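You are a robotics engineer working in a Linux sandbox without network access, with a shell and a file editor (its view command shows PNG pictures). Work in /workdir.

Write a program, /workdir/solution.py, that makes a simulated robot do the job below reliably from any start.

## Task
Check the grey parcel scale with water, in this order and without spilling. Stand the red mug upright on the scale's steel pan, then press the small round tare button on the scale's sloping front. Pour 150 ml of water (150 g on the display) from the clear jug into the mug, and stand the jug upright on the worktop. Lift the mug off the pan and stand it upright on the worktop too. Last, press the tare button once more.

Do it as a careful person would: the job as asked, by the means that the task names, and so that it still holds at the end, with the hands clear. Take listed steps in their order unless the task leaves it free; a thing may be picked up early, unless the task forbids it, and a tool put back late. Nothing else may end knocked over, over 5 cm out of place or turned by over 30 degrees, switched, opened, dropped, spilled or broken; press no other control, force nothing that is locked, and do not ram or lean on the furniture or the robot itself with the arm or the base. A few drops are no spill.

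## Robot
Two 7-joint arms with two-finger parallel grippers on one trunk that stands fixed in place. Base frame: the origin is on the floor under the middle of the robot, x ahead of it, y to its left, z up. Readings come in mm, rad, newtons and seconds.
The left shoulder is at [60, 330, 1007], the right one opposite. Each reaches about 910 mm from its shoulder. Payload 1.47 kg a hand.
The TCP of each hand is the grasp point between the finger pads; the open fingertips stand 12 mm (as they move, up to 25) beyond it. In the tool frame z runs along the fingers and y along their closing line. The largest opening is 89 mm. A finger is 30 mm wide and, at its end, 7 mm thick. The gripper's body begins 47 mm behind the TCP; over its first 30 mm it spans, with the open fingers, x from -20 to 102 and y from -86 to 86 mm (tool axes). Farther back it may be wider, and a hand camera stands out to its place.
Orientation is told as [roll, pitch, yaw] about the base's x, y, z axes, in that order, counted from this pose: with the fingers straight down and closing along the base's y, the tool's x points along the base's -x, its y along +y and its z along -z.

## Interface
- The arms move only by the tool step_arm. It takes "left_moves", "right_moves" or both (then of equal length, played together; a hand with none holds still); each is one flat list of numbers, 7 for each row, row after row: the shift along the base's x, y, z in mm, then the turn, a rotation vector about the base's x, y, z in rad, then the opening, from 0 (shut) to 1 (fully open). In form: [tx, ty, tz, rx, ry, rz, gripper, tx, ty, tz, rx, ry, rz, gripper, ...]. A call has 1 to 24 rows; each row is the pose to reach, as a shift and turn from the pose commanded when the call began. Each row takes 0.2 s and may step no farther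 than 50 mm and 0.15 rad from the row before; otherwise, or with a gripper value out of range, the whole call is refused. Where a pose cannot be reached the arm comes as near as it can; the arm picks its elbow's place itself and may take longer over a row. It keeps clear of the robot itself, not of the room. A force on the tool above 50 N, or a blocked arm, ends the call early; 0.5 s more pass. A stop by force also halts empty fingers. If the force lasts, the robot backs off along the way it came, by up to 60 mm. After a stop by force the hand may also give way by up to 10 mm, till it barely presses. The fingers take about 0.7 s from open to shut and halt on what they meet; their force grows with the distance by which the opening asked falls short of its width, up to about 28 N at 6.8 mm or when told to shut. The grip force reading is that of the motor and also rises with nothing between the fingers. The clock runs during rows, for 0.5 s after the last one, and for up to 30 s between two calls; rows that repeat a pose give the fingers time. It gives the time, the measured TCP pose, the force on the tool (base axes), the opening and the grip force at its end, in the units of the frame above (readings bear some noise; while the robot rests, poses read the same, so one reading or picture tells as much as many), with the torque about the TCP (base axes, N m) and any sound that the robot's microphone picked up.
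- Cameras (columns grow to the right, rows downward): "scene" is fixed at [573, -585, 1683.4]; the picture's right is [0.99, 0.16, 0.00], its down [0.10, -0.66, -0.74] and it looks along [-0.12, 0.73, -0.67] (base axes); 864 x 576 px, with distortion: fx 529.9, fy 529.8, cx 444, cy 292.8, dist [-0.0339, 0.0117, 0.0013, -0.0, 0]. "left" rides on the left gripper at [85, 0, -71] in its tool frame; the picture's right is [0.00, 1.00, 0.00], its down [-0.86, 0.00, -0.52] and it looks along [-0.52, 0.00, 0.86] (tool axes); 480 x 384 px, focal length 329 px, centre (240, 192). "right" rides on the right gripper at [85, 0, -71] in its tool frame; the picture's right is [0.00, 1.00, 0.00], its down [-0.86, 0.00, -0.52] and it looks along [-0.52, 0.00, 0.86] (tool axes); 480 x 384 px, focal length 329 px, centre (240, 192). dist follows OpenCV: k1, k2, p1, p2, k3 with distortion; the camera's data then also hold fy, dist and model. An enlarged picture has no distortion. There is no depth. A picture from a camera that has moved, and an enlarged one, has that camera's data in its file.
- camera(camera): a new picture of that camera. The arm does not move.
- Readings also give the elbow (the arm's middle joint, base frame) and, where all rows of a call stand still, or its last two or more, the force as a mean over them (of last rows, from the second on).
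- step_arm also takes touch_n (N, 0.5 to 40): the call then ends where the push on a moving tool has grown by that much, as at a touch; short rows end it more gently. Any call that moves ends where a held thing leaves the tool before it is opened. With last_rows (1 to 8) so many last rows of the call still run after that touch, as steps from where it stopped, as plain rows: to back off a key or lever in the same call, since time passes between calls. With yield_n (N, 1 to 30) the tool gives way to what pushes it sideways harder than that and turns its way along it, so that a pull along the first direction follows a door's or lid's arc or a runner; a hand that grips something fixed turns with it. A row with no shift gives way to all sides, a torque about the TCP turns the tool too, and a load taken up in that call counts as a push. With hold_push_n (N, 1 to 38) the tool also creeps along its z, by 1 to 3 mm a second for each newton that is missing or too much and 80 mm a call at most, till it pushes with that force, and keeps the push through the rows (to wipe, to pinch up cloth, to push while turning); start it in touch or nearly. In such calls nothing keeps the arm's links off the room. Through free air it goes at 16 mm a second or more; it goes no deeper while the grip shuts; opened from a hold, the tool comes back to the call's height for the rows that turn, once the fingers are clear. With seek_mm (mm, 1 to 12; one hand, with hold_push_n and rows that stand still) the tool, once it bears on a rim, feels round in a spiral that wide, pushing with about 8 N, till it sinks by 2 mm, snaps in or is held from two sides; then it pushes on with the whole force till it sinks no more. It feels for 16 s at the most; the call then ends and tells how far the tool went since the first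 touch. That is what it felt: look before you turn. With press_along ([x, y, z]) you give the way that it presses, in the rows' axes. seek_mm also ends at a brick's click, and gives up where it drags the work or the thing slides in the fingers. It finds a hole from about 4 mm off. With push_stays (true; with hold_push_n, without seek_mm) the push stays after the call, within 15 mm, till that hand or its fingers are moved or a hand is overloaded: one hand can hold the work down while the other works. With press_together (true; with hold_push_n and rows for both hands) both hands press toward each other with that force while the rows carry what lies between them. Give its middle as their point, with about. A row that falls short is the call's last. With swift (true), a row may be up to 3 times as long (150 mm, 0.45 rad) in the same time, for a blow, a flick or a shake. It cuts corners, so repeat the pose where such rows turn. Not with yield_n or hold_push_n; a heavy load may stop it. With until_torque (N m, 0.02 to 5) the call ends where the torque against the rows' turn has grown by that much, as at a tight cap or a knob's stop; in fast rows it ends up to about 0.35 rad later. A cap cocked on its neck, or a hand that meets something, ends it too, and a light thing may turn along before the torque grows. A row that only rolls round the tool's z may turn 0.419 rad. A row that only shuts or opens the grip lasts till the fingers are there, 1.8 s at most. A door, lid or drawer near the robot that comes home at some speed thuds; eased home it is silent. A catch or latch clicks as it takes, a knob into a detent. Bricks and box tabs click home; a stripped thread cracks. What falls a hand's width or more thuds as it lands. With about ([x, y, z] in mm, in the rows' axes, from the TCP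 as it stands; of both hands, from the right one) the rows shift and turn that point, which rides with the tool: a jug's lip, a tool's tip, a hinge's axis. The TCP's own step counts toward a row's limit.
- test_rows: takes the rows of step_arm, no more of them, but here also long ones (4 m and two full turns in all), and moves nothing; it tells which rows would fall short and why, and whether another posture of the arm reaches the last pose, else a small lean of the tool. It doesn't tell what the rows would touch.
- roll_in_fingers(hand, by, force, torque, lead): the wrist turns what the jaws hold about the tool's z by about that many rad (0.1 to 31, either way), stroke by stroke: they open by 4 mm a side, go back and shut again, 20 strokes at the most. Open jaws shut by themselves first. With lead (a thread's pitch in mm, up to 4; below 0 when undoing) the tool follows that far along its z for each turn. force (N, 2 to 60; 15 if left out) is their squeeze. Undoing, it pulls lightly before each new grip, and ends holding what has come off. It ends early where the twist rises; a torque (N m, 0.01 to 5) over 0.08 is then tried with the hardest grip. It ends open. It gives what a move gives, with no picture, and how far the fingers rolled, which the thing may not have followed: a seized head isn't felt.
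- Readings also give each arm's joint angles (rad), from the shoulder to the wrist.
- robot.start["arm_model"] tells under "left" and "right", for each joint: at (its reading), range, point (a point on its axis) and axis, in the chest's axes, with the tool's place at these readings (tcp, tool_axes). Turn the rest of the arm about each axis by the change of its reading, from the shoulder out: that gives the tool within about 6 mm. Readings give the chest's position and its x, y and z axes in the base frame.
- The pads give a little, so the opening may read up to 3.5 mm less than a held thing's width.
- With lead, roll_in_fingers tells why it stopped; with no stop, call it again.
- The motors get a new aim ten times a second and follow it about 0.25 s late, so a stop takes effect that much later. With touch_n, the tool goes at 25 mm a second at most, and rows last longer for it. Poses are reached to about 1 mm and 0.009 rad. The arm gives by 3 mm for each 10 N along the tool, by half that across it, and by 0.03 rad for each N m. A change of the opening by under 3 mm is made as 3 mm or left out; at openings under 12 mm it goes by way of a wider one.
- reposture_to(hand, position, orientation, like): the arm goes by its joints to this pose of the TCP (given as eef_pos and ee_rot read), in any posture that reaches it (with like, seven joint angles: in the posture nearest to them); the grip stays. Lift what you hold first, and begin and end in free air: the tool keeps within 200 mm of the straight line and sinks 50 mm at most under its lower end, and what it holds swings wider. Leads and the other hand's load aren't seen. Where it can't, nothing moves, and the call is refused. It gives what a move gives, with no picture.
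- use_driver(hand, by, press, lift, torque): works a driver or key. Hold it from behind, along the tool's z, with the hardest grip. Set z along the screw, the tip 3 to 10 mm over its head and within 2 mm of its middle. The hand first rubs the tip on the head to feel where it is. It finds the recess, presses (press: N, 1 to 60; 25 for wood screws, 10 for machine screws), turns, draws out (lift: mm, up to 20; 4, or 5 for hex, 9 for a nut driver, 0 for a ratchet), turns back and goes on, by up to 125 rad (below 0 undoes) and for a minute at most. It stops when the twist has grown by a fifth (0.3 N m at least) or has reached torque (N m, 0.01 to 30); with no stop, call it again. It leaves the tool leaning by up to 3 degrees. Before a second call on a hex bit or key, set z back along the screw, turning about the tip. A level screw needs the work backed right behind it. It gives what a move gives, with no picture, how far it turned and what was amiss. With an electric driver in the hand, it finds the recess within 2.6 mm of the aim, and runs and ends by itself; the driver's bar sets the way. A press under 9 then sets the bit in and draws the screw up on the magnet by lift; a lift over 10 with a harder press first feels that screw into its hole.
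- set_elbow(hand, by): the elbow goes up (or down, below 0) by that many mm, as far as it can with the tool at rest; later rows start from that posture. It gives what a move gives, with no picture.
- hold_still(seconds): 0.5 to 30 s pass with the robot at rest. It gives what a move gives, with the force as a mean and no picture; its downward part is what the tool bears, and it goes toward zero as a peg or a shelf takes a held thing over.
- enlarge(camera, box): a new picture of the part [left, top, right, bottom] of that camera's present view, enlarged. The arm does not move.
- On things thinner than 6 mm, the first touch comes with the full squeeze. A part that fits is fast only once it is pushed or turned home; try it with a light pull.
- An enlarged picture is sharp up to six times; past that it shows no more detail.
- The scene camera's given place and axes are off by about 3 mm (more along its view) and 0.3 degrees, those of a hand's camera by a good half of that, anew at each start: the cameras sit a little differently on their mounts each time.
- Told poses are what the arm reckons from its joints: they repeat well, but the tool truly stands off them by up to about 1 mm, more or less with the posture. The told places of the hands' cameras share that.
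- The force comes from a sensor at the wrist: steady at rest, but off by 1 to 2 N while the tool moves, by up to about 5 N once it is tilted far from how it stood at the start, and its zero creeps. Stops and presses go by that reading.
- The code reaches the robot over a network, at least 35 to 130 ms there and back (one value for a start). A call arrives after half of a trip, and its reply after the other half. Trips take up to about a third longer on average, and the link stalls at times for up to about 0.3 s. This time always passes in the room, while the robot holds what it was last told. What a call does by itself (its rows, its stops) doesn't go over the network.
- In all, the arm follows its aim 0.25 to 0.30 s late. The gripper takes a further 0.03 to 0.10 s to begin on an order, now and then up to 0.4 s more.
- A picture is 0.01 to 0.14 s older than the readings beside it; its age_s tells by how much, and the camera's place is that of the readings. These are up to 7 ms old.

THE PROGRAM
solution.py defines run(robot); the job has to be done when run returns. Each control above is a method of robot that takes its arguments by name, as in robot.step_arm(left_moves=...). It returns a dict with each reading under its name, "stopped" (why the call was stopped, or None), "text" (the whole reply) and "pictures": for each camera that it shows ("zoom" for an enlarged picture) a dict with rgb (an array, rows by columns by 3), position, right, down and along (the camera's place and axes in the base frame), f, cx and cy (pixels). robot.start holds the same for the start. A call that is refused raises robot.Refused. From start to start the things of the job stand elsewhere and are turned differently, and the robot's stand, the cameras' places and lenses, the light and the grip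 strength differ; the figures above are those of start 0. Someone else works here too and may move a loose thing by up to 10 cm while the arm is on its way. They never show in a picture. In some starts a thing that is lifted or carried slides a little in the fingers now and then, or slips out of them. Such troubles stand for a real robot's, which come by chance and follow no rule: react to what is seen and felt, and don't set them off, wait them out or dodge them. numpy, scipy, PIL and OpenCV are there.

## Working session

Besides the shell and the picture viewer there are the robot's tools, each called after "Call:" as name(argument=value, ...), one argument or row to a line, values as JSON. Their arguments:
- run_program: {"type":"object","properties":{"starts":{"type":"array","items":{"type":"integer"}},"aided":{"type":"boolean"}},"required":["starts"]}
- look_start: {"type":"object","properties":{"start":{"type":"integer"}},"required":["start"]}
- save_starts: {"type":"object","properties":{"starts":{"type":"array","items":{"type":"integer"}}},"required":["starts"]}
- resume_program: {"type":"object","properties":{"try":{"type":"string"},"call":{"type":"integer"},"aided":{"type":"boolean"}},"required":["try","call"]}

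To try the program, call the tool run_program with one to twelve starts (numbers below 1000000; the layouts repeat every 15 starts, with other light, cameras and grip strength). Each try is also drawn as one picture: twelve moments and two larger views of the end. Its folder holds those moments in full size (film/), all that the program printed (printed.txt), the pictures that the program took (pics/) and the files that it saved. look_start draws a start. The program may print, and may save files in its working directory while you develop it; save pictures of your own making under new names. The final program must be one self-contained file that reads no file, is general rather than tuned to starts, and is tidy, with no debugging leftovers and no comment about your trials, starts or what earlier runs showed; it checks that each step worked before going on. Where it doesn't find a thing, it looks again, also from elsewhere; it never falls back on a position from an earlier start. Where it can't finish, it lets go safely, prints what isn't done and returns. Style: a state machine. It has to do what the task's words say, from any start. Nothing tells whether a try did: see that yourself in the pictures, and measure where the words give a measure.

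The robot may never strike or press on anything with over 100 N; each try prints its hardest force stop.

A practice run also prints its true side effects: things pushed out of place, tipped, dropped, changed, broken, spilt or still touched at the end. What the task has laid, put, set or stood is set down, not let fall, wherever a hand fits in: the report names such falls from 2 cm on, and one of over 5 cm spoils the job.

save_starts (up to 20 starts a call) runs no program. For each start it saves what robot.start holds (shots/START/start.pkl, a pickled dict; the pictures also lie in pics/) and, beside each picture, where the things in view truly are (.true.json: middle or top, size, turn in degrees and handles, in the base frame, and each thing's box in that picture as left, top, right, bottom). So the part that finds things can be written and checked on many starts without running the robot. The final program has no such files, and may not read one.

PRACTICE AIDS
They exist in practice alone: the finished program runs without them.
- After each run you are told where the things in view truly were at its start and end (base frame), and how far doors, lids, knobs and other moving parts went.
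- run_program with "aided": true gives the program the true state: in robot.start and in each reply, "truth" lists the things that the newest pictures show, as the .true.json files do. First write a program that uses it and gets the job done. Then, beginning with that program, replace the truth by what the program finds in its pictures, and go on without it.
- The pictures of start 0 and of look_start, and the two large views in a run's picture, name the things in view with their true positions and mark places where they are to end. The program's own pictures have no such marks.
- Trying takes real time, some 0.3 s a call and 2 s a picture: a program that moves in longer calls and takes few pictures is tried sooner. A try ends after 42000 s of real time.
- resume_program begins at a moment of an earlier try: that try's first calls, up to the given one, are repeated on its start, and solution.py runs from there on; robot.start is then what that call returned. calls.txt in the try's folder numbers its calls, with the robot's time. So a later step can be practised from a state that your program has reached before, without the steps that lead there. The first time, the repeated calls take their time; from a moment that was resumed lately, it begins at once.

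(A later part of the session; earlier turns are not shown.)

```bash
cd /workdir && cat src/i_jug.py src/h_fit.py
```

```text
# ---------------------------------------------------------------- finding the jug

SPOUT_ANGLES = np.concatenate([np.arange(-180, -36, 9.0), np.arange(-36, 36, 4.0), np.arange(36, 180, 9.0)])
JUG_RIM = np.array([apply(turn(Z, a), [-JUG_RADIUS - 12.6 * np.exp(-(a / 20) ** 2), 0, JUG_HEIGHT])
                    for a in SPOUT_ANGLES])
SPOUT = JUG_RIM[np.abs(SPOUT_ANGLES) < 30]
MOUTH = np.array([0, 0, JUG_HEIGHT])


def jug_ring(eye):
    return [Curve(circle(JUG_RADIUS, JUG_HEIGHT, 28), "dark line")]


def jug_rim(eye):
    return [Curve(JUG_RIM, "dark line")]


def jug_spout(eye):
    return [Curve(SPOUT, "dark line")]


def find_jug(view, guess, known=True):
    """The jug's pose, by the dark line of its rim, on the same ground as the guess; or None.

    With known, the guess is where the jug was last. Near there it keeps its heading if drops hide the spout's line.
    """
    views, slack, reach = [view], [FREE, FREE, 5, 1, 1, FREE], 130 if known else 420
    # A part of the rim tells no more than that the jug is still where it was.
    part = settle(views, jug_rim, guess, guess, [3, 3, 3, 0, 0, 0], narrowing(4, 2.5, 7), [3, 3, 3, 1, 1, 1])
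    if known and part.score > 0.45 and 0.12 < part.share < 0.6 and norm((part.pose - guess)[:3, 3]) < 9:
        return guess
    fits, spoutless, tries = [], [], min(reach ** 2 // 3, 30000)
    for offset in scatter(views, jug_ring, guess, guess, [reach, reach, 0, 0, 0, 0], tries, 5, reach // 30, MOUTH):
        ring = settle(views, jug_ring, guess, guess, [2, 2, 2, 0, 0, 0], narrowing(5, 3, 3), slack, offset).pose
        ring = grounded(ring, MOUTH, view.eye, guess[2, 3])
        unmoved = known and norm((ring - guess)[:3, 3]) < 35
        turned = variants(ring, ring, np.outer(np.arange(0, 360, 4), [0, 0, 0, 0, 0, 1]))
        spouts = [agreement(views, jug_spout, T, T[None], 3.5, hide=False)[0][0] for T in turned]
        jug = turned[np.argmax(spouts + 0.08 * unmoved * turned[:, :3, 0] @ guess[:3, 0])]
        fit = settle(views, jug_rim, jug, jug, [2, 2, 3, 0, 0, 3], narrowing(4, 2.5, 7), slack)
        score, share = agreement(views, jug_spout, fit.pose, fit.pose[None], 2.5)
        if score[0] > 0.35 and share > 0.5 and fit.score * fit.share > 0.36:
            fits.append(fit)
        elif unmoved:
            spoutless.append(settle(views, jug_rim, ring, ring, [2, 2, 3, 0, 0, 0], narrowing(4, 2.5, 7), slack))
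    best = best_fit(fits, 0.42, 0.55) or best_fit(spoutless, 0.44, 0.75)
    return best and best.pose


def squareness(jug, eye):
    """How squarely (up to 1) an eye looks into the jug's mouth. Through the glass, the rim can't be made out."""
    return unit(eye - apply(jug, MOUTH)) @ jug[:3, 2]


def find_held_jug(view, guess):
    """The pose of the jug in the fingers, which it may have sagged and slid in; or None."""
    frame, views, slack = guess @ shift(HANDLE_BAR), [view], [2, 6, 5, 5, 5, 5]
    fits = [settle(views, jug_rim, guess, frame, [1, 2, 2, 1.2, 1.2, 1.2], narrowing(4, 2.2, 9), slack, offset)
            for offset in scatter(views, jug_rim, guess, frame, [3, 12, 10, 8, 8, 8], 3000, 4, 3, LIP)]
    best = best_fit(fits, 0.46, 0.5)
    return best and best.pose


# ---------------------------------------------------------------- fitting models to pictures

# What a picture shows across a curve: the layer, and how well its values left of, on and right of the curve agree.
SIGNS = {
    "edge": ("brightness", lambda left, on, right: np.tanh(np.ptp([left, on, right], axis=0) / 0.2)),
    "dark line": ("brightness", lambda left, on, right: np.tanh(np.maximum(np.minimum(left, right) - on, -0.02) / 0.1)),
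    "dark at left": ("brightness", lambda left, on, right: np.tanh((right - left) / 0.25)),
    "white at left": ("log green", lambda left, on, right: np.tanh((left - right) / 0.3)),
    "red at left": ("redness", lambda left, on, right: left - right),
    "red rim at right": ("warmth", lambda left, on, right: np.tanh((np.maximum(on, right) - left - 0.02) / 0.12)),
}
FREE = np.inf
EVEN_STRIDES = np.array([0.7548776662, 0.5698402910, *np.sqrt([2, 3, 7, 11])])  # their multiples leave no holes
Curve = collections.namedtuple("Curve", "points sign weight", defaults=(1.0,))
Fit = collections.namedtuple("Fit", "pose score share")


def stroke(a, b, n):
    return np.linspace(a, b, n + 2)[1:-1]


def agreement(views, model, mean, candidates, reach, hide=True):
    """How well (up to 1) the pictures show the model at each of the candidate poses, and what share of it they see.

    model(eye) gives the curves for an eye in the thing's frame. They are chosen for the pose mean, and felt for
    reach mm to either side. With hide, what the robot covers there doesn't count.
    """
    total, seen, whole = np.zeros(len(candidates)), 0.0, 1e-6
    for view in views:
        for points, sign, weight in model(apply(inv(mean), view.eye)):
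            layer, measure = SIGNS[sign]
            placed = apply(mean, points)
            weights = weight * (view.sees(placed, spare=-5) if hide else np.ones(len(points)))
            along = np.gradient(view.project(placed), axis=0)
            width = max(reach * view.pixels_per_mm(placed.mean(0)), 1.3)
            left = width * unit(along[:, ::-1] * [1, -1] + 1e-9)
            pixels = view.project(apply(candidates, points))
            values = measure(*(view.sample(layer, pixels + k * left, width / 2.5) for k in (1, 0, -1)))
            total = total + (values * view.contains(pixels, 2)) @ weights
            seen, whole = seen + weights.sum(), whole + np.sum(weight * np.ones(len(points)))
    return total / max(seen, 0.2 * whole), seen / whole


def variants(start, frame, offsets):
    """The pose start, shifted (mm) along and turned (degrees) about the axes of frame by each row of offsets."""
    moves = np.tile(np.eye(4), (len(offsets), 1, 1))
    moves[:, :3, :3], moves[:, :3, 3] = Rotation.from_rotvec(offsets[:, 3:], degrees=True).as_matrix(), offsets[:, :3]
    return frame @ moves @ inv(frame) @ start


def scatter(views, model, start, frame, extent, count, reach, keep, mark):
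    """The best of many offsets within the extent, such that the thing's point mark lies in different places."""
    offsets = (2 * ((0.5 + np.outer(np.arange(count), EVEN_STRIDES)) % 1) - 1) * extent
    candidates = variants(start, frame, offsets)
    scores, marks = agreement(views, model, start, candidates, reach, hide=False)[0], apply(candidates, mark)
    kept = []
    for _ in range(keep):
        kept.append(scores.argmax())
        scores[norm(marks - marks[kept[-1]], axis=1) < 3 * reach] = -FREE
    return offsets[kept]


def settle(views, model, start, frame, spread, reaches, slack=FREE, offset=np.zeros(6)):
    """The pose near start that agrees best, by a cross-entropy search. It is expected within about slack of start."""
    rng, shape = np.random.default_rng(0), np.diag(np.square(spread, dtype=float))
    # One picture tells least about the place along its line of sight.
    sight = unit(apply(inv(frame), views[0].eye))
    shape[:3, :3] += np.outer(sight, sight) * (spread[2] / max(abs(sight[2]), 0.5)) ** 2
    shape[2, 2] -= spread[2] ** 2 - min(spread[0], spread[2]) ** 2 / 4
    for reach in reaches:
        offsets = np.vstack([offset, rng.multivariate_normal(offset, shape, 120)])
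        candidates = variants(start, frame, offsets)
        scores = agreement(views, model, candidates[0], candidates, reach)[0] - 0.01 * ((offsets / slack) ** 2).sum(1)
        best = offsets[np.argsort(-scores)[:14]]
        offset, shape = best.mean(0), 0.7 * np.cov(best.T) + 0.3 * shape
    found = variants(start, frame, offset[None])
    score, share = agreement(views, model, found[0], found, reaches[-1])
    return Fit(found[0], score[0], share)


def grounded(thing, mark, eye, ground):
    """The pose, slid along the sight of its point mark till it stands on the ground, which tells its distance best."""
    sight = apply(thing, mark) - eye
    return shift(sight * (ground - thing[2, 3]) / min(sight[2], -norm(sight) / 3)) @ thing


def narrowing(first, last, rounds):
    return np.geomspace(first, last, rounds)


def best_fit(fits, least_score, least_share=0.3):
    fits = [fit for fit in fits if fit.score >= least_score and fit.share >= least_share]
    return max(fits, key=lambda fit: fit.score * min(fit.share + 0.4, 1), default=None)
```

```bash
cd /workdir && sed -n 285,365p src/m_job.py; cat w/t_fh4.py w/t_fh5.py; cat w/cfg.py w/shadow.py w/guard.py
```

```text
    def pick_up(self, name, least_weight):
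        """Takes and lifts the thing, and returns its weight."""
        hand = self.busy
        self.unladen = self.rig.borne(hand)
        take = self.close_in(name)
        self.rig.grip(hand, 0)
        if not self.holds():
            raise Trouble(f"the fingers have missed the {name}")
        self.load, self.held, self.trail = name, self.way.held, [take]
        del self.things[name]
        self.carry([raised(take, 15), *self.way.legs["lift"].poses[name == "jug":]], mm=10, degrees=2)
        weight = self.rig.borne(hand) - self.unladen
        if weight < least_weight:
            raise Trouble(f"the {name} has not come up with the hand")
        return weight

    def holds(self):
        least, most = HELD_WIDTHS[self.way.opening]
        return least < self.rig.width(self.busy) < most

    def check_hold(self, stopped):
        """Raises a Trouble after a move that was stopped, or on which the load was lost."""
        if stopped:
            self.rig.wait(0.5)
        if not self.holds() or "left the tool" in (stopped or ""):
            name = self.load
            self.upset |= self.filled & {name}
            self.release()
            raise Trouble(f"the {name} has slipped out of the fingers")
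        if stopped:
            raise Trouble(f"the {self.busy} arm stopped with the {self.load}: {stopped}")

    def carry(self, poses, **pace):
        self.trail += poses
        self.check_hold(self.rig.follow(self.busy, poses, **pace))

    def carry_back(self, to):
        """Goes back along the trail, as far as its pose number to."""
        here = self.rig.aim[self.busy]
        apart = [norm(d) + 300 * norm(w) for d, w in (step_between(here, T) for T in self.trail)]
        back = self.trail[to:max(int(np.argmin(apart)), to) + 1][::-1]
        self.check_hold(self.rig.follow(self.busy, back, mm=18, degrees=3))
        self.trail = self.trail[:to + 1]

    def set_down(self, rest):
        """Lowers the load to about the tool pose rest, till the ground bears it, and lets go of it.

        The jug is tipped back by as much as it sags, which is less as the ground takes it over.
        """
        hand, held, share = self.busy, self.way.held, 1.0
        sag = UPRIGHT_SAG if self.load == "jug" else 0

        def tool(height):
            return raised(rest @ held @ turn(Y, sag * share, HANDLE_BAR) @ inv(held), height)

        self.check_hold(self.rig.follow(hand, [tool(38)], mm=10, degrees=2))
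        weight = max(self.rig.borne(hand) - self.unladen, 2.0)
        for height in (*range(34, 18, -4), *range(18, -25, -2)):
            self.check_hold(self.rig.follow(hand, [tool(height)]))
            share = min(share, (-self.rig.read(hand, "contact_force")[2] - self.unladen) / weight)
            if share < 0.05:
                return self.release()
        raise Trouble(f"the {self.load} has found no ground")

    def put_back(self):
        with contextlib.suppress(NoWay):
            self.park(other(self.busy))
        self.carry_back(2)
        self.set_down(self.trail[0])

    def release(self):
        """Opens the fingers and draws them back: level out of the jug's handle, along the tool from the mug."""
        hand, name, here = self.busy, self.load, self.rig.aim[self.busy]
        thing = here @ self.way.held
        over_pan = np.all(np.abs(apply(inv(self.scale), thing[:3, 3])[:2]) < PAN_CORNERS[2, :2])
        ground = self.scale[2, 3] if over_pan else self.worktop
        laid = name == "mug" and lean_of(thing) > 80
        self.things[name], self.load = thing if laid else standing([*thing[:2, 3], ground], heading_of(thing)), None
        self.measured.discard(name)
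        self.rig.grip(hand, LOOSE_OPENING if name == "jug" else self.way.opening)
        out = -45 * unit(here[:3, 2] * [1, 1, name == "mug"])
exec(open('/workdir/w/data.py').read())
name=sys.argv[1]
def variant(k,s):
    return ("brightness", lambda l,o,r: np.maximum(np.tanh(np.maximum(np.minimum(l,r)-o,-0.02)/s), k*np.tanh((o-np.maximum(l,r))/s)))
SIGNS['dark line']={'dark':SIGNS['dark line'],'b7':variant(.7,.1),'b7s':variant(.7,.05),'b1':variant(1,.1)}[name]
def fitit(v,g):
    frame, views, slack = g @ shift(HANDLE_BAR), [v], [2, 6, 5, 5, 5, 5]
    fits = [settle(views, jug_rim, g, frame, [1, 2, 2, 1.2, 1.2, 1.2], narrowing(4, 2.2, 9), slack, offset)
            for offset in [np.zeros(6),*scatter(views, jug_rim, g, frame, [3, 12, 10, 8, 8, 8], 3000, 4, 3, LIP)]]
    return best_fit(fits,-9,0)
out=[]; rng=np.random.default_rng(1)
for f in files('find_held_jug','0[23][348]*'):
    d=sample(f)
    if d['truth'] is None or 'water jug' not in d.get('fresh',{}): continue
    v=d['views'][0]; T=d['truth']; g0=d['args'][0]
    if lean_of(T)<40: continue
    base=shift(apply(T,LIP)-apply(g0,LIP))@g0; H=turn(Z,-heading_of(g0))
    for kind in (0,1,-1):
        g=variants(base,base@shift(HANDLE_BAR),kind*np.array([[0,6,0,-3,0,-3.5]]))[0]
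        F=fitit(v,g)
        out.append(dict(tag=d['tag'],kind=kind,score=F.score,share=F.share,tilt=lean_of(T),meas=apply(H,apply(F.pose,LIP)-apply(g,LIP)),true=apply(H,apply(T,LIP)-apply(g,LIP)),sight=apply(H,unit(apply(g,LIP)-v.eye)),sq=squareness(T,v.eye)))
pickle.dump(out,open(f'/tmp/fh_{name}.pkl','wb'))
import pickle,numpy as np,sys
np.set_printoptions(precision=1,suppress=True,linewidth=200)
for name in sys.argv[1:]:
    O=pickle.load(open(f'/tmp/fh_{name}.pkl','rb'))
    for thr in (.56,.62,.7):
      for mode in ('raw','side','kal'):
        E={0:[],1:[]}; worst=[]; none=0
        for o in O:
            s=o['sight']; m=o['meas']
            if o['score']<thr or o['share']<.5: e=np.zeros(3); none+=1
            elif mode=='raw': e=m
            elif mode=='side':
                a=np.array([0,1.,0])-s*s[1]; e=np.array([0,1.,0])*(m@a)/(a@a+.06)
            else:
                P=np.diag([16,144,16.]); R=9*np.eye(3)+400*np.outer(s,s); e=P@np.linalg.solve(P+R,m)
            err=np.linalg.norm((e-o['true'])[:2]); E[abs(o['kind'])].append(err)
            if o['kind']==0: worst.append((round(err),o['tag']))
        print(name,thr,mode,'none %d/%d'%(none,len(O)),'still',np.percentile(E[0],[50,90,97,100]),'slid',np.percentile(E[1],[50,90,97,100]),sorted(worst)[-2:])

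REAL_LIMIT=9000; DRY=False; WATCH_POUR=False
USE_TRUTH=set()


# ================= development only: logging, saved views, truth in place of the finders
import pickle, time as _time, traceback
from scipy.optimize import least_squares
np.set_printoptions(precision=1,suppress=True,linewidth=220)
TRUTH={}; FRESH={}; COUNT=[0]; JOB=[None]; T0=_time.time()
def dirv(deg): a=np.radians(deg); return np.array([np.cos(a),np.sin(a),0])
class Spy:
    def __init__(s,robot): s.r=robot; s.start=robot.start; s.Refused=robot.Refused; s.note(robot.start); s.t=0
    def note(s,r):
        FRESH.clear()
        for t in r.get('truth',[]): TRUTH[t['name']]=t; FRESH[t['name']]=t
    def __getattr__(s,n):
        def call(**k):
            try: r=getattr(s.r,n)(**k)
            except s.Refused as e: log('REFUSED',n,e); raise
            if n in('camera','enlarge'): s.note(r)
            if r.get('stopped'): log('  stop:',re.sub('the force on the tool changed.*','touch',r['stopped'])[:90])
            for l in r['text'].split('\n'):
                if l.startswith('heard'): log('  ',l)
            if n=='reposture_to':
                d=np.abs(np.subtract(r[k['hand']+'_joint angles'],k['like'])).max(); log('  reposture',k['hand'],'off by %.2f'%d)
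            return r
        return call
def log(*a): print('[%6.1f|%4.0f]'%(JOB[0].rig.reading['time'] if JOB[0] else 0,_time.time()-T0),*a,flush=True)
def true_scale():
    if 'parcel scale pan' in TRUTH: p=TRUTH['parcel scale pan']; return standing(p['top'],p['yaw'])
def true_thing(name,src=None):
    t=(TRUTH if src is None else src).get({'mug':'mug','jug':'water jug'}[name])
    if t is None: return None
    return standing(np.array(t['centre'])-{'mug':19,'jug':24}[name]*dirv(t['yaw'])-[0,0,{'mug':47.3,'jug':105}[name]],t['yaw'])
def true_held(guess):
    j=TRUTH['water jug']
    def res(x):
        T=pose(rotation(x[:3])@guess[:3,:3],guess[:3,3]+x[3:])
        return np.r_[apply(T,[24,0,105])-j['centre'],apply(T,[104.5,0,134])-j['handles'][0],lean_of(T)-j['tilt'],wrap(bearing(T[:3,0])-j['yaw'])*np.cos(np.radians(j['tilt']))]
    x=least_squares(res,np.zeros(6)+1e-3).x; return pose(rotation(x[:3])@guess[:3,:3],guess[:3,3]+x[3:])
def pack(v):
    d=dict(v.__dict__); d['layers']={}; d['rgb']=cv2.imencode('.png',v.rgb)[1]; return d
def shadow(name,truth):
    real=globals().get(name)
    def f(view,*args,**kw):
        args=(*args,*kw.values())
        try: t=truth(view,*args) if TRUTH else None
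        except Exception: t=None
        COUNT[0]+=1
        pickle.dump(dict(name=name,views=[pack(view)],args=args,truth=t,fresh=dict(FRESH),scene_error=JOB[0].eyes.scene_error.copy(),corrected=True),open(f'v{COUNT[0]:03d}_{name}.pkl','wb'))
        c=_time.process_time(); got=t if name in USE_TRUTH else real(view,*args); c=_time.process_time()-c
        msg='None' if got is None else str(got if np.ndim(got)<2 else got[:3,3])+(' %.0f'%heading_of(got)+' LYING'*has_fallen(got)*(name=='find_mug') if np.ndim(got)==2 else '')
        if got is not None and t is not None and name not in USE_TRUTH:
            P={'find_held_jug':LIP}.get(name,np.zeros(3))
            msg+=' ERR '+(str(got-t) if np.ndim(got)<2 else str(apply(got,P)-apply(t,P))+' %.1f deg'%np.degrees(np.linalg.norm(step_between(got,t)[1])))
        if name=='find_held_jug' and got is not None:
            D=inv(JOB[0].rig.tool(JOB[0].busy)@JOB[0].way.held)@got; msg+=f' tilt {lean_of(got):.1f} in hand {np.degrees(cv2.Rodrigues(D[:3,:3])[0].ravel())} bar {apply(D,HANDLE_BAR)-HANDLE_BAR}'
        log(f'  v{COUNT[0]}',name,view.camera,msg,'%.1fs'%c)
        return got
    globals()[name]=f
shadow('find_mug',lambda v,*a:true_thing('mug'))
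shadow('find_jug',lambda v,*a:true_thing('jug'))
shadow('find_scale',lambda v,*a:true_scale())
shadow('find_button',lambda v,S:np.array(TRUTH['parcel scale tare button']['handles'][0]))
shadow('find_held_jug',lambda v,g:true_held(g))
_read=read_display
def read_display(view,scale):
    g=_read(view,scale); COUNT[0]+=1
    if g is None or COUNT[0]%4==0: pickle.dump(dict(name='read_display',views=[pack(view)],args=(scale,),truth=g),open(f'v{COUNT[0]:03d}_read_display.pkl','wb'))
    j=JOB[0]; extra=''
    if j.load=='jug' and j.held is not None:
        J=j.load_pose(); F=j.rig.read(j.busy,'contact_force'); M=j.rig.read(j.busy,'wrist_torque'); H=turn(Z,-j.way.heading)
        extra='tilt %.2f  Fz %.1f M %s'%(lean_of(J),F[2],apply(H,M)*1000)
        if 'water jug' in FRESH: extra+=' lip %s'%apply(H,apply(true_held(J),LIP)-apply(true_thing('mug'),MUG_HEIGHT*Z))
    log(f'  v{COUNT[0]} display',view.camera,g,extra); return g
def traced(name,after=None):
    inner=getattr(Job,name)
    def f(self,*a,**k):
        JOB[0]=self; c=_time.process_time()
        if name in STATES: log('==',name)
        r=inner(self,*a,**k)
        if after: log('  ',name,after(self,r,a),'cpu %.0f'%(_time.process_time()-c))
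        return r
    setattr(Job,name,f)
for _n in STATES: traced(_n)
traced('begin',lambda j,w,a:f"{w.hand} cost {w.cost:.1f} open {w.opening} pitch {90-lean_of(j.rig.aim[w.hand]@turn(X,180)):.0f} heading {getattr(w,'heading',0):.0f} q {j.rig.joints(w.hand)}")
def _picked(j,r,a):
    m=f"weight {r:.1f} width {j.rig.width(j.way.hand)} squeeze {j.rig.read(j.way.hand,'finger_force')} M {j.rig.read(j.way.hand,'wrist_torque')*1000}"
    if TRUTH and j.load=='mug':
        j.rig.photograph(j.way.hand)
        if 'mug' in FRESH: m+=f" in hand off by {true_thing('mug')[:3,3]-j.load_pose()[:3,3]} tilt {FRESH['mug']['tilt']}"
    return m
traced('pick_up',_picked)
traced('look_from',lambda j,r,a:r)
traced('refresh_scale',lambda j,r,a:f"{j.scale[:3,3]} {heading_of(j.scale):.1f} lean {lean_of(j.scale):.1f} worktop {j.worktop:.1f} scene_error {j.eyes.scene_error}"+(f" ERR {j.scale[:3,3]-true_scale()[:3,3]} {wrap(heading_of(j.scale)-heading_of(true_scale())):.1f}" if TRUTH else ''))
_release=Job.release
def _rel(self): log('   release F',self.rig.read(self.way.hand,'contact_force'),'unladen %.1f'%self.unladen,'z %.1f'%((self.rig.aim[self.way.hand]@self.way.held)[2,3])); _release(self)
Job.release=_rel
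if DRY:
    def _dry(self):
        log('== dry pour; brimming %.0f'%self.brimming); self.glance_at_held_jug(); self.tilt_to(55); self.poured=True; return 'stand_jug'
    Job.pour=_dry
elif WATCH_POUR:
    _tilt=Job.tilt_to; N=[0]
    def _t(self,tilt,degrees=3.0):
        _tilt(self,tilt,degrees); N[0]+=1
        if N[0]%2==0 and tilt>66:
            held=self.held; self.glance_at_held_jug(); self.held=held
    Job.tilt_to=_t
_job_run=run
def run(robot): return _job_run(Spy(robot))


import faulthandler as _fh, signal as _sg, sys as _sys
_inner_run = run
def run(robot):
    limit = globals().get('REAL_LIMIT', 1200)
    try: _fh.dump_traceback_later(limit + 60, exit=True, file=_sys.__stderr__)
    except Exception as e: print('no faulthandler', e)
    def ring(*a): raise SystemExit('WATCHDOG')
    try: _sg.signal(_sg.SIGALRM, ring); _sg.alarm(limit)
    except Exception as e: print('no alarm', e)
    try: return _inner_run(robot)
    finally:
        try: _sg.alarm(0); _fh.cancel_dump_traceback_later()
        except Exception: pass
```

```bash
cd /workdir && cat src/a_head.py src/d_ways.py
```

```text
"""Check a parcel scale with 150 g of water, using two arms.

Lengths are in mm and poses are 4x4 matrices in the robot's base frame. The frames of the things:
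  scale  origin in the middle of the pan's top, x to its right, y to its back, z up
  mug    origin in the middle of its foot, x toward the handle, z up
  jug    origin in the middle of its foot, x toward the handle (the spout is at -x), z up
"""
import collections
import contextlib
import functools
import itertools
import re

import cv2
import numpy as np
from numpy.linalg import inv, norm
from scipy.spatial.transform import Rotation

TARGET_GRAMS = 150

# The things' own measures.
PAN_HEIGHT = 105                                  # of the pan's top over the worktop
PAN_CORNERS = np.array([[x, y, -3.0] for x, y in ((-159, -114), (159, -114), (159, 116), (-159, 116))])
BUTTON = np.array([60, -164.5, -39.0])            # middle of the tare button's face
SLOPE = np.array([0, -0.51, 0.86])                # normal of the scale's sloping front
WINDOW = np.array([0, 125, 277.0])                # middle of the display's window
MUG_HEIGHT, MUG_RADIUS = 95, 39
MUG_MIDDLE = np.array([0, 0, MUG_HEIGHT / 2])
JUG_HEIGHT, JUG_RADIUS = 209, 49
LIP = np.array([-61, 0, 209.0])                   # where the water leaves the spout
HANDLE_BAR = np.array([104, 0, 136.0])            # where the fingers take the jug's handle


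class Trouble(Exception):
    """A step did not work; the state machine decides how to go on."""


class NoWay(Trouble):
    """An arm can't get where it should; nothing has been touched."""


# ---------------------------------------------------------------- the ways of doing each step

HANDLE_OPENING, LOOSE_OPENING, RIM_OPENING = 44, 38, 36
STAND_OFF = 100
FINGERTIP = 25                      # how far the shut fingertips stand beyond the TCP
POUR_BEGIN, POUR_END = 52, 92       # tilts (degrees) between which the spout has to be over the mug


def back_off(T, distance):
    return T @ shift(0, 0, -distance)


def raised(T, height):
    return shift(0, 0, height) @ T


def at_height(T, z):
    return raised(T, z - T[2, 3])


def lowest(T, name):
    return (apply(T, BALLS[name][:, :3])[:, 2] - BALLS[name][:, 3]).min()


def mug_grasp(heading, pitch, camera, place):
    """The tool's pose in the mug's frame. It points along the heading, which is counted from the mug's handle."""
    return turn(Z, heading) @ shift(place) @ turn(Y, pitch) @ facing(X, camera * Z, (-3, 0, 0))


def upright_grasps(mug, outward):
    """Grasps with their opening and cost: across the body, or on the rim where that can't be done."""
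    for (pitch, camera), swing in itertools.product(((15, 1), (30, 1), (45, 1), (60, 1), (72, 1), (84, 1), (75, -1)),
                                                    range(-90, 91, 15)):
        heading = wrap(outward + swing - heading_of(mug))
        cost = abs(swing) / 200 + abs(pitch - 55) / 60
        # The mug's handle has to be beyond the fingers, or under a steep hand.
        if abs(heading) < 57 or (pitch >= 45 and abs(heading) > 125 + max(0, 72 - pitch) / 2):
            yield mug_grasp(heading, pitch, camera, (MUG_HEIGHT - 20) * Z), FULL_OPENING, cost
        for side in (1, -1):
            if pitch >= 60 and abs(wrap(heading + 90 * side)) > 55:
                rim = (0, side * (MUG_RADIUS - 2), MUG_HEIGHT - 10)
                yield mug_grasp(heading, pitch, camera, rim), RIM_OPENING, cost + 1.5


def fallen_grasps(mug, room, righting):
    """Grasps from above on a fallen mug's body or handle; with righting, only those with which it can be stood up."""
    def room_gap(grasp):
        return room.gap(carry_balls(mug @ grasp, FINGER_CORNERS)[None], ("mug",))[0]

    outline = np.vstack([MUG_HANDLE, circle(MUG_RADIUS, 0, 12), circle(MUG_RADIUS, MUG_HEIGHT, 12)])
    pitches = (0, 10, 20, 32, 45, 60) if righting else (-45, -32, -20, -10, 0, 10, 20, 32, 45)
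    for pitch, camera in itertools.product(pitches, (1,) if righting else (1, -1)):
        grasp = mug_grasp(180, pitch, camera, (-67, 0, 62))
        if mug[2] @ grasp[:, 2] < -0.3 and room_gap(grasp) > 3:
            yield grasp, HANDLE_OPENING, 2.5
        for heading in range(-180, 180, 7):
            for height in (52, 52 + pitch / 3, 52 + pitch / 2):
                grasp = mug_grasp(heading, pitch, camera, height * Z)
                p = apply(inv(grasp), outline)
                p[:, 1] = np.abs(p[:, 1])
                handle_gap = box_gap(p[:len(MUG_HANDLE)], *FINGER_BOX).min() - 6
                if mug[2] @ grasp[:, 2] < -0.6 and handle_gap > 3 and box_gap(p, *PALM_BOX).min() > 5:
                    gap = min(handle_gap, room_gap(grasp))
                    if gap > 3:
                        yield grasp, FULL_OPENING, 8 / gap + abs(pitch - 20) / 60
                        break


def grounds_of(room, mug):
    """What the mug rests on, or may."""
    if has_fallen(mug):
        return "worktop", "scale", "beside"
    return ("scale",) if mug[2, 3] > room.worktop + PAN_HEIGHT / 2 else ("worktop",)


def mug_taking(arm, room, righting):
    """Ways to get hold of the mug. Round a fallen one, the fingers come close to what it rests on."""
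    mug = room.things["mug"]
    if has_fallen(mug):
        grasps, touches = fallen_grasps(mug, room, righting), ("mug", *grounds_of(room, mug))
    else:
        grasps, touches = upright_grasps(mug, bearing(mug[:3, 3] - arm.shoulder)), ("mug",)
    ways = []
    for grasp, opening, cost in grasps:
        take, entry = mug @ grasp, back_off(mug @ grasp, STAND_OFF)
        legs = {"enter": Leg([entry], opening=opening), "reach": Leg(line(entry, take, 3), None, touches, opening)}
        ways.append(Way(legs, cost, take=take, held=inv(grasp), opening=opening))
    return ways


def stood_mugs(arm, taken, spot):
    """Upright poses on the spot, with the hand pointing away from its shoulder, and their costs."""
    heading = bearing(taken.held[2, :3])
    return [(standing(spot, bearing(spot - arm.shoulder) + swing - heading), abs(swing) / 200)
            for swing in (-45, -22, 0, 22, 45)]


def laid_mugs(arm, taken, spot):
    """Lying poses on the spot, with the handle down on the same side as now, and their costs."""
    lying = turn(Y, 90) @ turn(Z, 65 * np.sign((taken.take @ taken.held)[2, 1])) @ shift(-MUG_MIDDLE)
    return [(standing(spot + MUG_RADIUS * Z, azimuth) @ lying, 0) for azimuth in range(0, 360, 30)]


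def mug_carrying(room, taken, ends):
    """The ways that go on from a hold on the mug to one of the ends (pose, cost)."""
    take, held, opening = taken.take, taken.held, taken.opening
    load, grip = ("mug", held), opening - 12
    ways = []
    for end, cost in ends:
        put = end @ inv(held)
        up, over = raised(take, 38), raised(put, 38)
        low, high = (up, over) if up[2, 3] < over[2, 3] else (over, up)
        across = np.cross(Z, unit(high[:3, 3] - low[:3, 3] + 1e-3 * X))
        straight = line(low, high, 4)[0]
        routes = ((0, 0, 38), (0.25, 0, 30), (0.25, 55, 30), (0.25, -55, 30), (0, 0, 135))
        for part, bow, clearance in ((0.25, 0, -60), (0, 0, 38)) if has_fallen(end) else routes:
            via = shift(bow * across) @ (straight if part else low)
            via = raised(via, room.worktop + PAN_HEIGHT + clearance - lowest(via @ held, "mug"))
            ground = ("worktop",) if has_fallen(end) else grounds_of(room, end)
            legs = {"lift": Leg(line(take, up, 1), load, grounds_of(room, take @ held), grip),
                    "carry": Leg(line(up, via, 6) + line(via, over, 6), load, (), grip),
                    "lower": Leg(line(over, put, 1), load, ground, grip),
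                    "leave": Leg(line(put, back_off(put, STAND_OFF), 2), None, ("mug",), opening)}
            ways.append(Way({**taken.legs, **legs}, taken.plain_cost + cost + clearance / 150 + part,
                            take=take, put=put, held=held, opening=opening))
    return ways


def jug_grasp(side, pitch):
    """The tool's pose in the jug's frame: from one side, one finger through the handle's loop, camera up."""
    return facing([0, side * np.cos(np.radians(pitch)), -np.sin(np.radians(pitch))], Z, HANDLE_BAR)


def tilted_jug(heading, tilt):
    return turn(Z, heading) @ turn(Y, -tilt)


def pouring_jug(mug, heading, tilt, spare=0):
    """The jug's pose with its lip just over the mug, a little short of the middle, and its foot clear of the pan."""
    jug = tilted_jug(heading, tilt)
    lip = apply(mug, MUG_HEIGHT * Z) + apply(turn(Z, heading), [9, 0, 22 + spare])
    jug = shift(lip - apply(jug, LIP)) @ jug
    return raised(jug, max(0, mug[2, 3] + 25 + spare - lowest(jug, "jug")))


def jug_carry(a, b, turn_by, n):
    """Poses of the jug from a to b; its heading changes by turn_by and its handle goes straight."""
    heading, tilt, last_tilt = heading_of(a), lean_of(a), lean_of(b)
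    first, last = apply(a, HANDLE_BAR), apply(b, HANDLE_BAR)
    poses = []
    for k in np.arange(1, n + 1) / n:
        jug = tilted_jug(heading + k * turn_by, tilt + k * (last_tilt - tilt))
        poses.append(shift(first + k * (last - first) - apply(jug, HANDLE_BAR)) @ jug)
    return poses


def carried_jug(foot, heading, level, tilt=20):
    """The jug over the place of its foot, tilted so that it wrenches less at the fingers."""
    jug = shift(foot) @ tilted_jug(heading, tilt)
    jug = shift((apply(standing(foot, heading), 110 * Z) - apply(jug, 110 * Z)) * [1, 1, 0]) @ jug
    return raised(jug, level - lowest(jug, "jug"))


def hand_swing(arm, jug, side):
    """By how many degrees the hand on the jug's handle points away from the arm's own direction."""
    return wrap(heading_of(jug) + 90 * side - bearing(apply(jug, HANDLE_BAR) - arm.shoulder))


def jug_taking(jug, grasp, up):
    take = jug @ grasp
    return {"enter": Leg([back_off(take, STAND_OFF)], opening=HANDLE_OPENING),
            "reach": Leg(line(back_off(take, STAND_OFF), take, 3), None, ("jug",), HANDLE_OPENING),
            "lift": Leg([T @ grasp for T in jug_carry(jug, up, 0, 5)], ("jug", inv(grasp)), ("worktop",), 18)}


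def pour_legs(arm, up, mug, grasp, side, heading):
    """From the lifted jug to the end of the pour."""
    load = ("jug", inv(grasp))
    ready = pouring_jug(mug, heading, 35, spare=25)
    turn_by = wrap(heading - heading_of(up))
    if abs(hand_swing(arm, up, side) + turn_by) > 200:
        turn_by -= 360 * np.sign(turn_by)
    tilting = [pouring_jug(mug, heading, tilt, spare=20 * (tilt < POUR_BEGIN))
               for tilt in np.linspace(43, POUR_END, 7)]
    return {"carry": Leg([T @ grasp for T in jug_carry(up, ready, turn_by, 14)], load, opening=18),
            "pour": Leg([T @ grasp for T in tilting], load, ("mug", "scale"), 18)}


def pour_ways(arm, room, eye):
    """Ways to take the jug by its handle and to pour into the mug, best with the jug's mouth toward the eye."""
    jug, mug = room.things["jug"], room.things["mug"]
    outward = bearing(mug[:3, 3] - arm.shoulder)
    ways = []
    for side, pitch, clearance in itertools.product((1, -1), (4, 14, 23, 32), (50, 140)):
        grasp = jug_grasp(side, pitch)
        up = carried_jug(jug[:3, 3], heading_of(jug), room.worktop + PAN_HEIGHT + clearance)
        taking = jug_taking(jug, grasp, up)
        for swing in range(-75, 76, 15):
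            heading = outward + swing - 90 * side
            unwatched = squareness(pouring_jug(mug, heading, 60), eye) < 0.45
            ways.append(Way({**taking, **pour_legs(arm, up, mug, grasp, side, heading)},
                            clearance / 200 + abs(pitch - 12) / 12 + unwatched, take=jug @ grasp, held=inv(grasp),
                            heading=heading, opening=HANDLE_OPENING))
    return ways


def press_ways(scale):
    """Ways to press the tare button with the shut fingertips, square to it or with their leading edge."""
    button, normal = apply(scale, BUTTON), scale[:3, :3] @ SLOPE
    ways = []
    for lean, toward, spin in itertools.product((0, 14, 26, 36), range(0, 360, 45), range(0, 360, 30)):
        if lean == 0 and toward:
            continue
        tip = facing(-normal, scale[:3, 1], button) @ turn(Z, toward) @ turn(Y, lean) @ turn(Z, spin - toward)
        edge = np.tanh(-8 * normal @ tip[:3, :2]) * [12, 4.5]
        press = tip @ shift(*-edge, -FINGERTIP)
        poised = shift(15 * normal) @ press
        entry = back_off(poised, 80)
        legs = {"enter": Leg([entry], opening=0), "press": Leg([*line(entry, poised, 2), press], None, ("scale",), 0)}
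        ways.append(Way(legs, lean / 10, press=press, opening=0))
    return ways


def look_ways(room, points, toward, distances, skip=(), cone=50):
    """Poses from which a hand's camera sees the points, from about the direction toward."""
    points = np.atleast_2d(points)
    middle = (points.min(0) + points.max(0)) / 2
    ways = []
    for azimuth, elevation, distance in itertools.product(range(0, 360, 18), (8, 22, 36, 50, 64, 78), distances):
        direction = apply(turn(Z, azimuth) @ turn(Y, -elevation), X)
        off = np.degrees(np.arccos(np.clip(direction @ unit(toward), -1, 1)))
        if off > cone:
            continue
        eye = middle + distance * direction
        rays = (eye + np.linspace(0.05, 0.86, 18)[:, None, None] * (points - eye)).reshape(1, -1, 3)
        sight = room.gap(np.concatenate([rays, np.zeros((1, rays.shape[1], 1))], -1), skip)[0]
        if sight < 8:
            continue
        for roll in (0, 180):
            # Aiming a little low in the picture keeps the points clear of the fingers.
            camera = facing(-direction, np.cross(Z, -direction), eye) @ turn(Z, roll) @ turn(X, -7)
            seen = apply(inv(camera), points)
            u, v = (seen[:, :2] / seen[:, 2:]).T
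            if np.abs(u).max() < 0.64 and v.min() > -0.52 and np.all(v < np.where(np.abs(u) < 0.26, 0.5, 0.13)):
                cost = (off / 35) ** 2 + distance / 350 + max(0, 1 - sight / 35)
                ways.append(Way({"enter": Leg([camera @ inv(CAMERA_MOUNT)])}, cost))
    return ways


def rest_ways(arm):
    """Poses beside the robot, out of the other arm's way."""
    out = np.sign(arm.shoulder[1])
    return [Way({"enter": Leg([shift(arm.shoulder + [x, out * y, 290]) @ turn(Z, out * yaw) @ pose(FINGERS_DOWN)])},
                abs(x - 200) / 100 + abs(y - 120) / 100)
            for x, y, yaw in itertools.product((120, 200, 280), (0, 120, 220), (0, 90, 180))]
```

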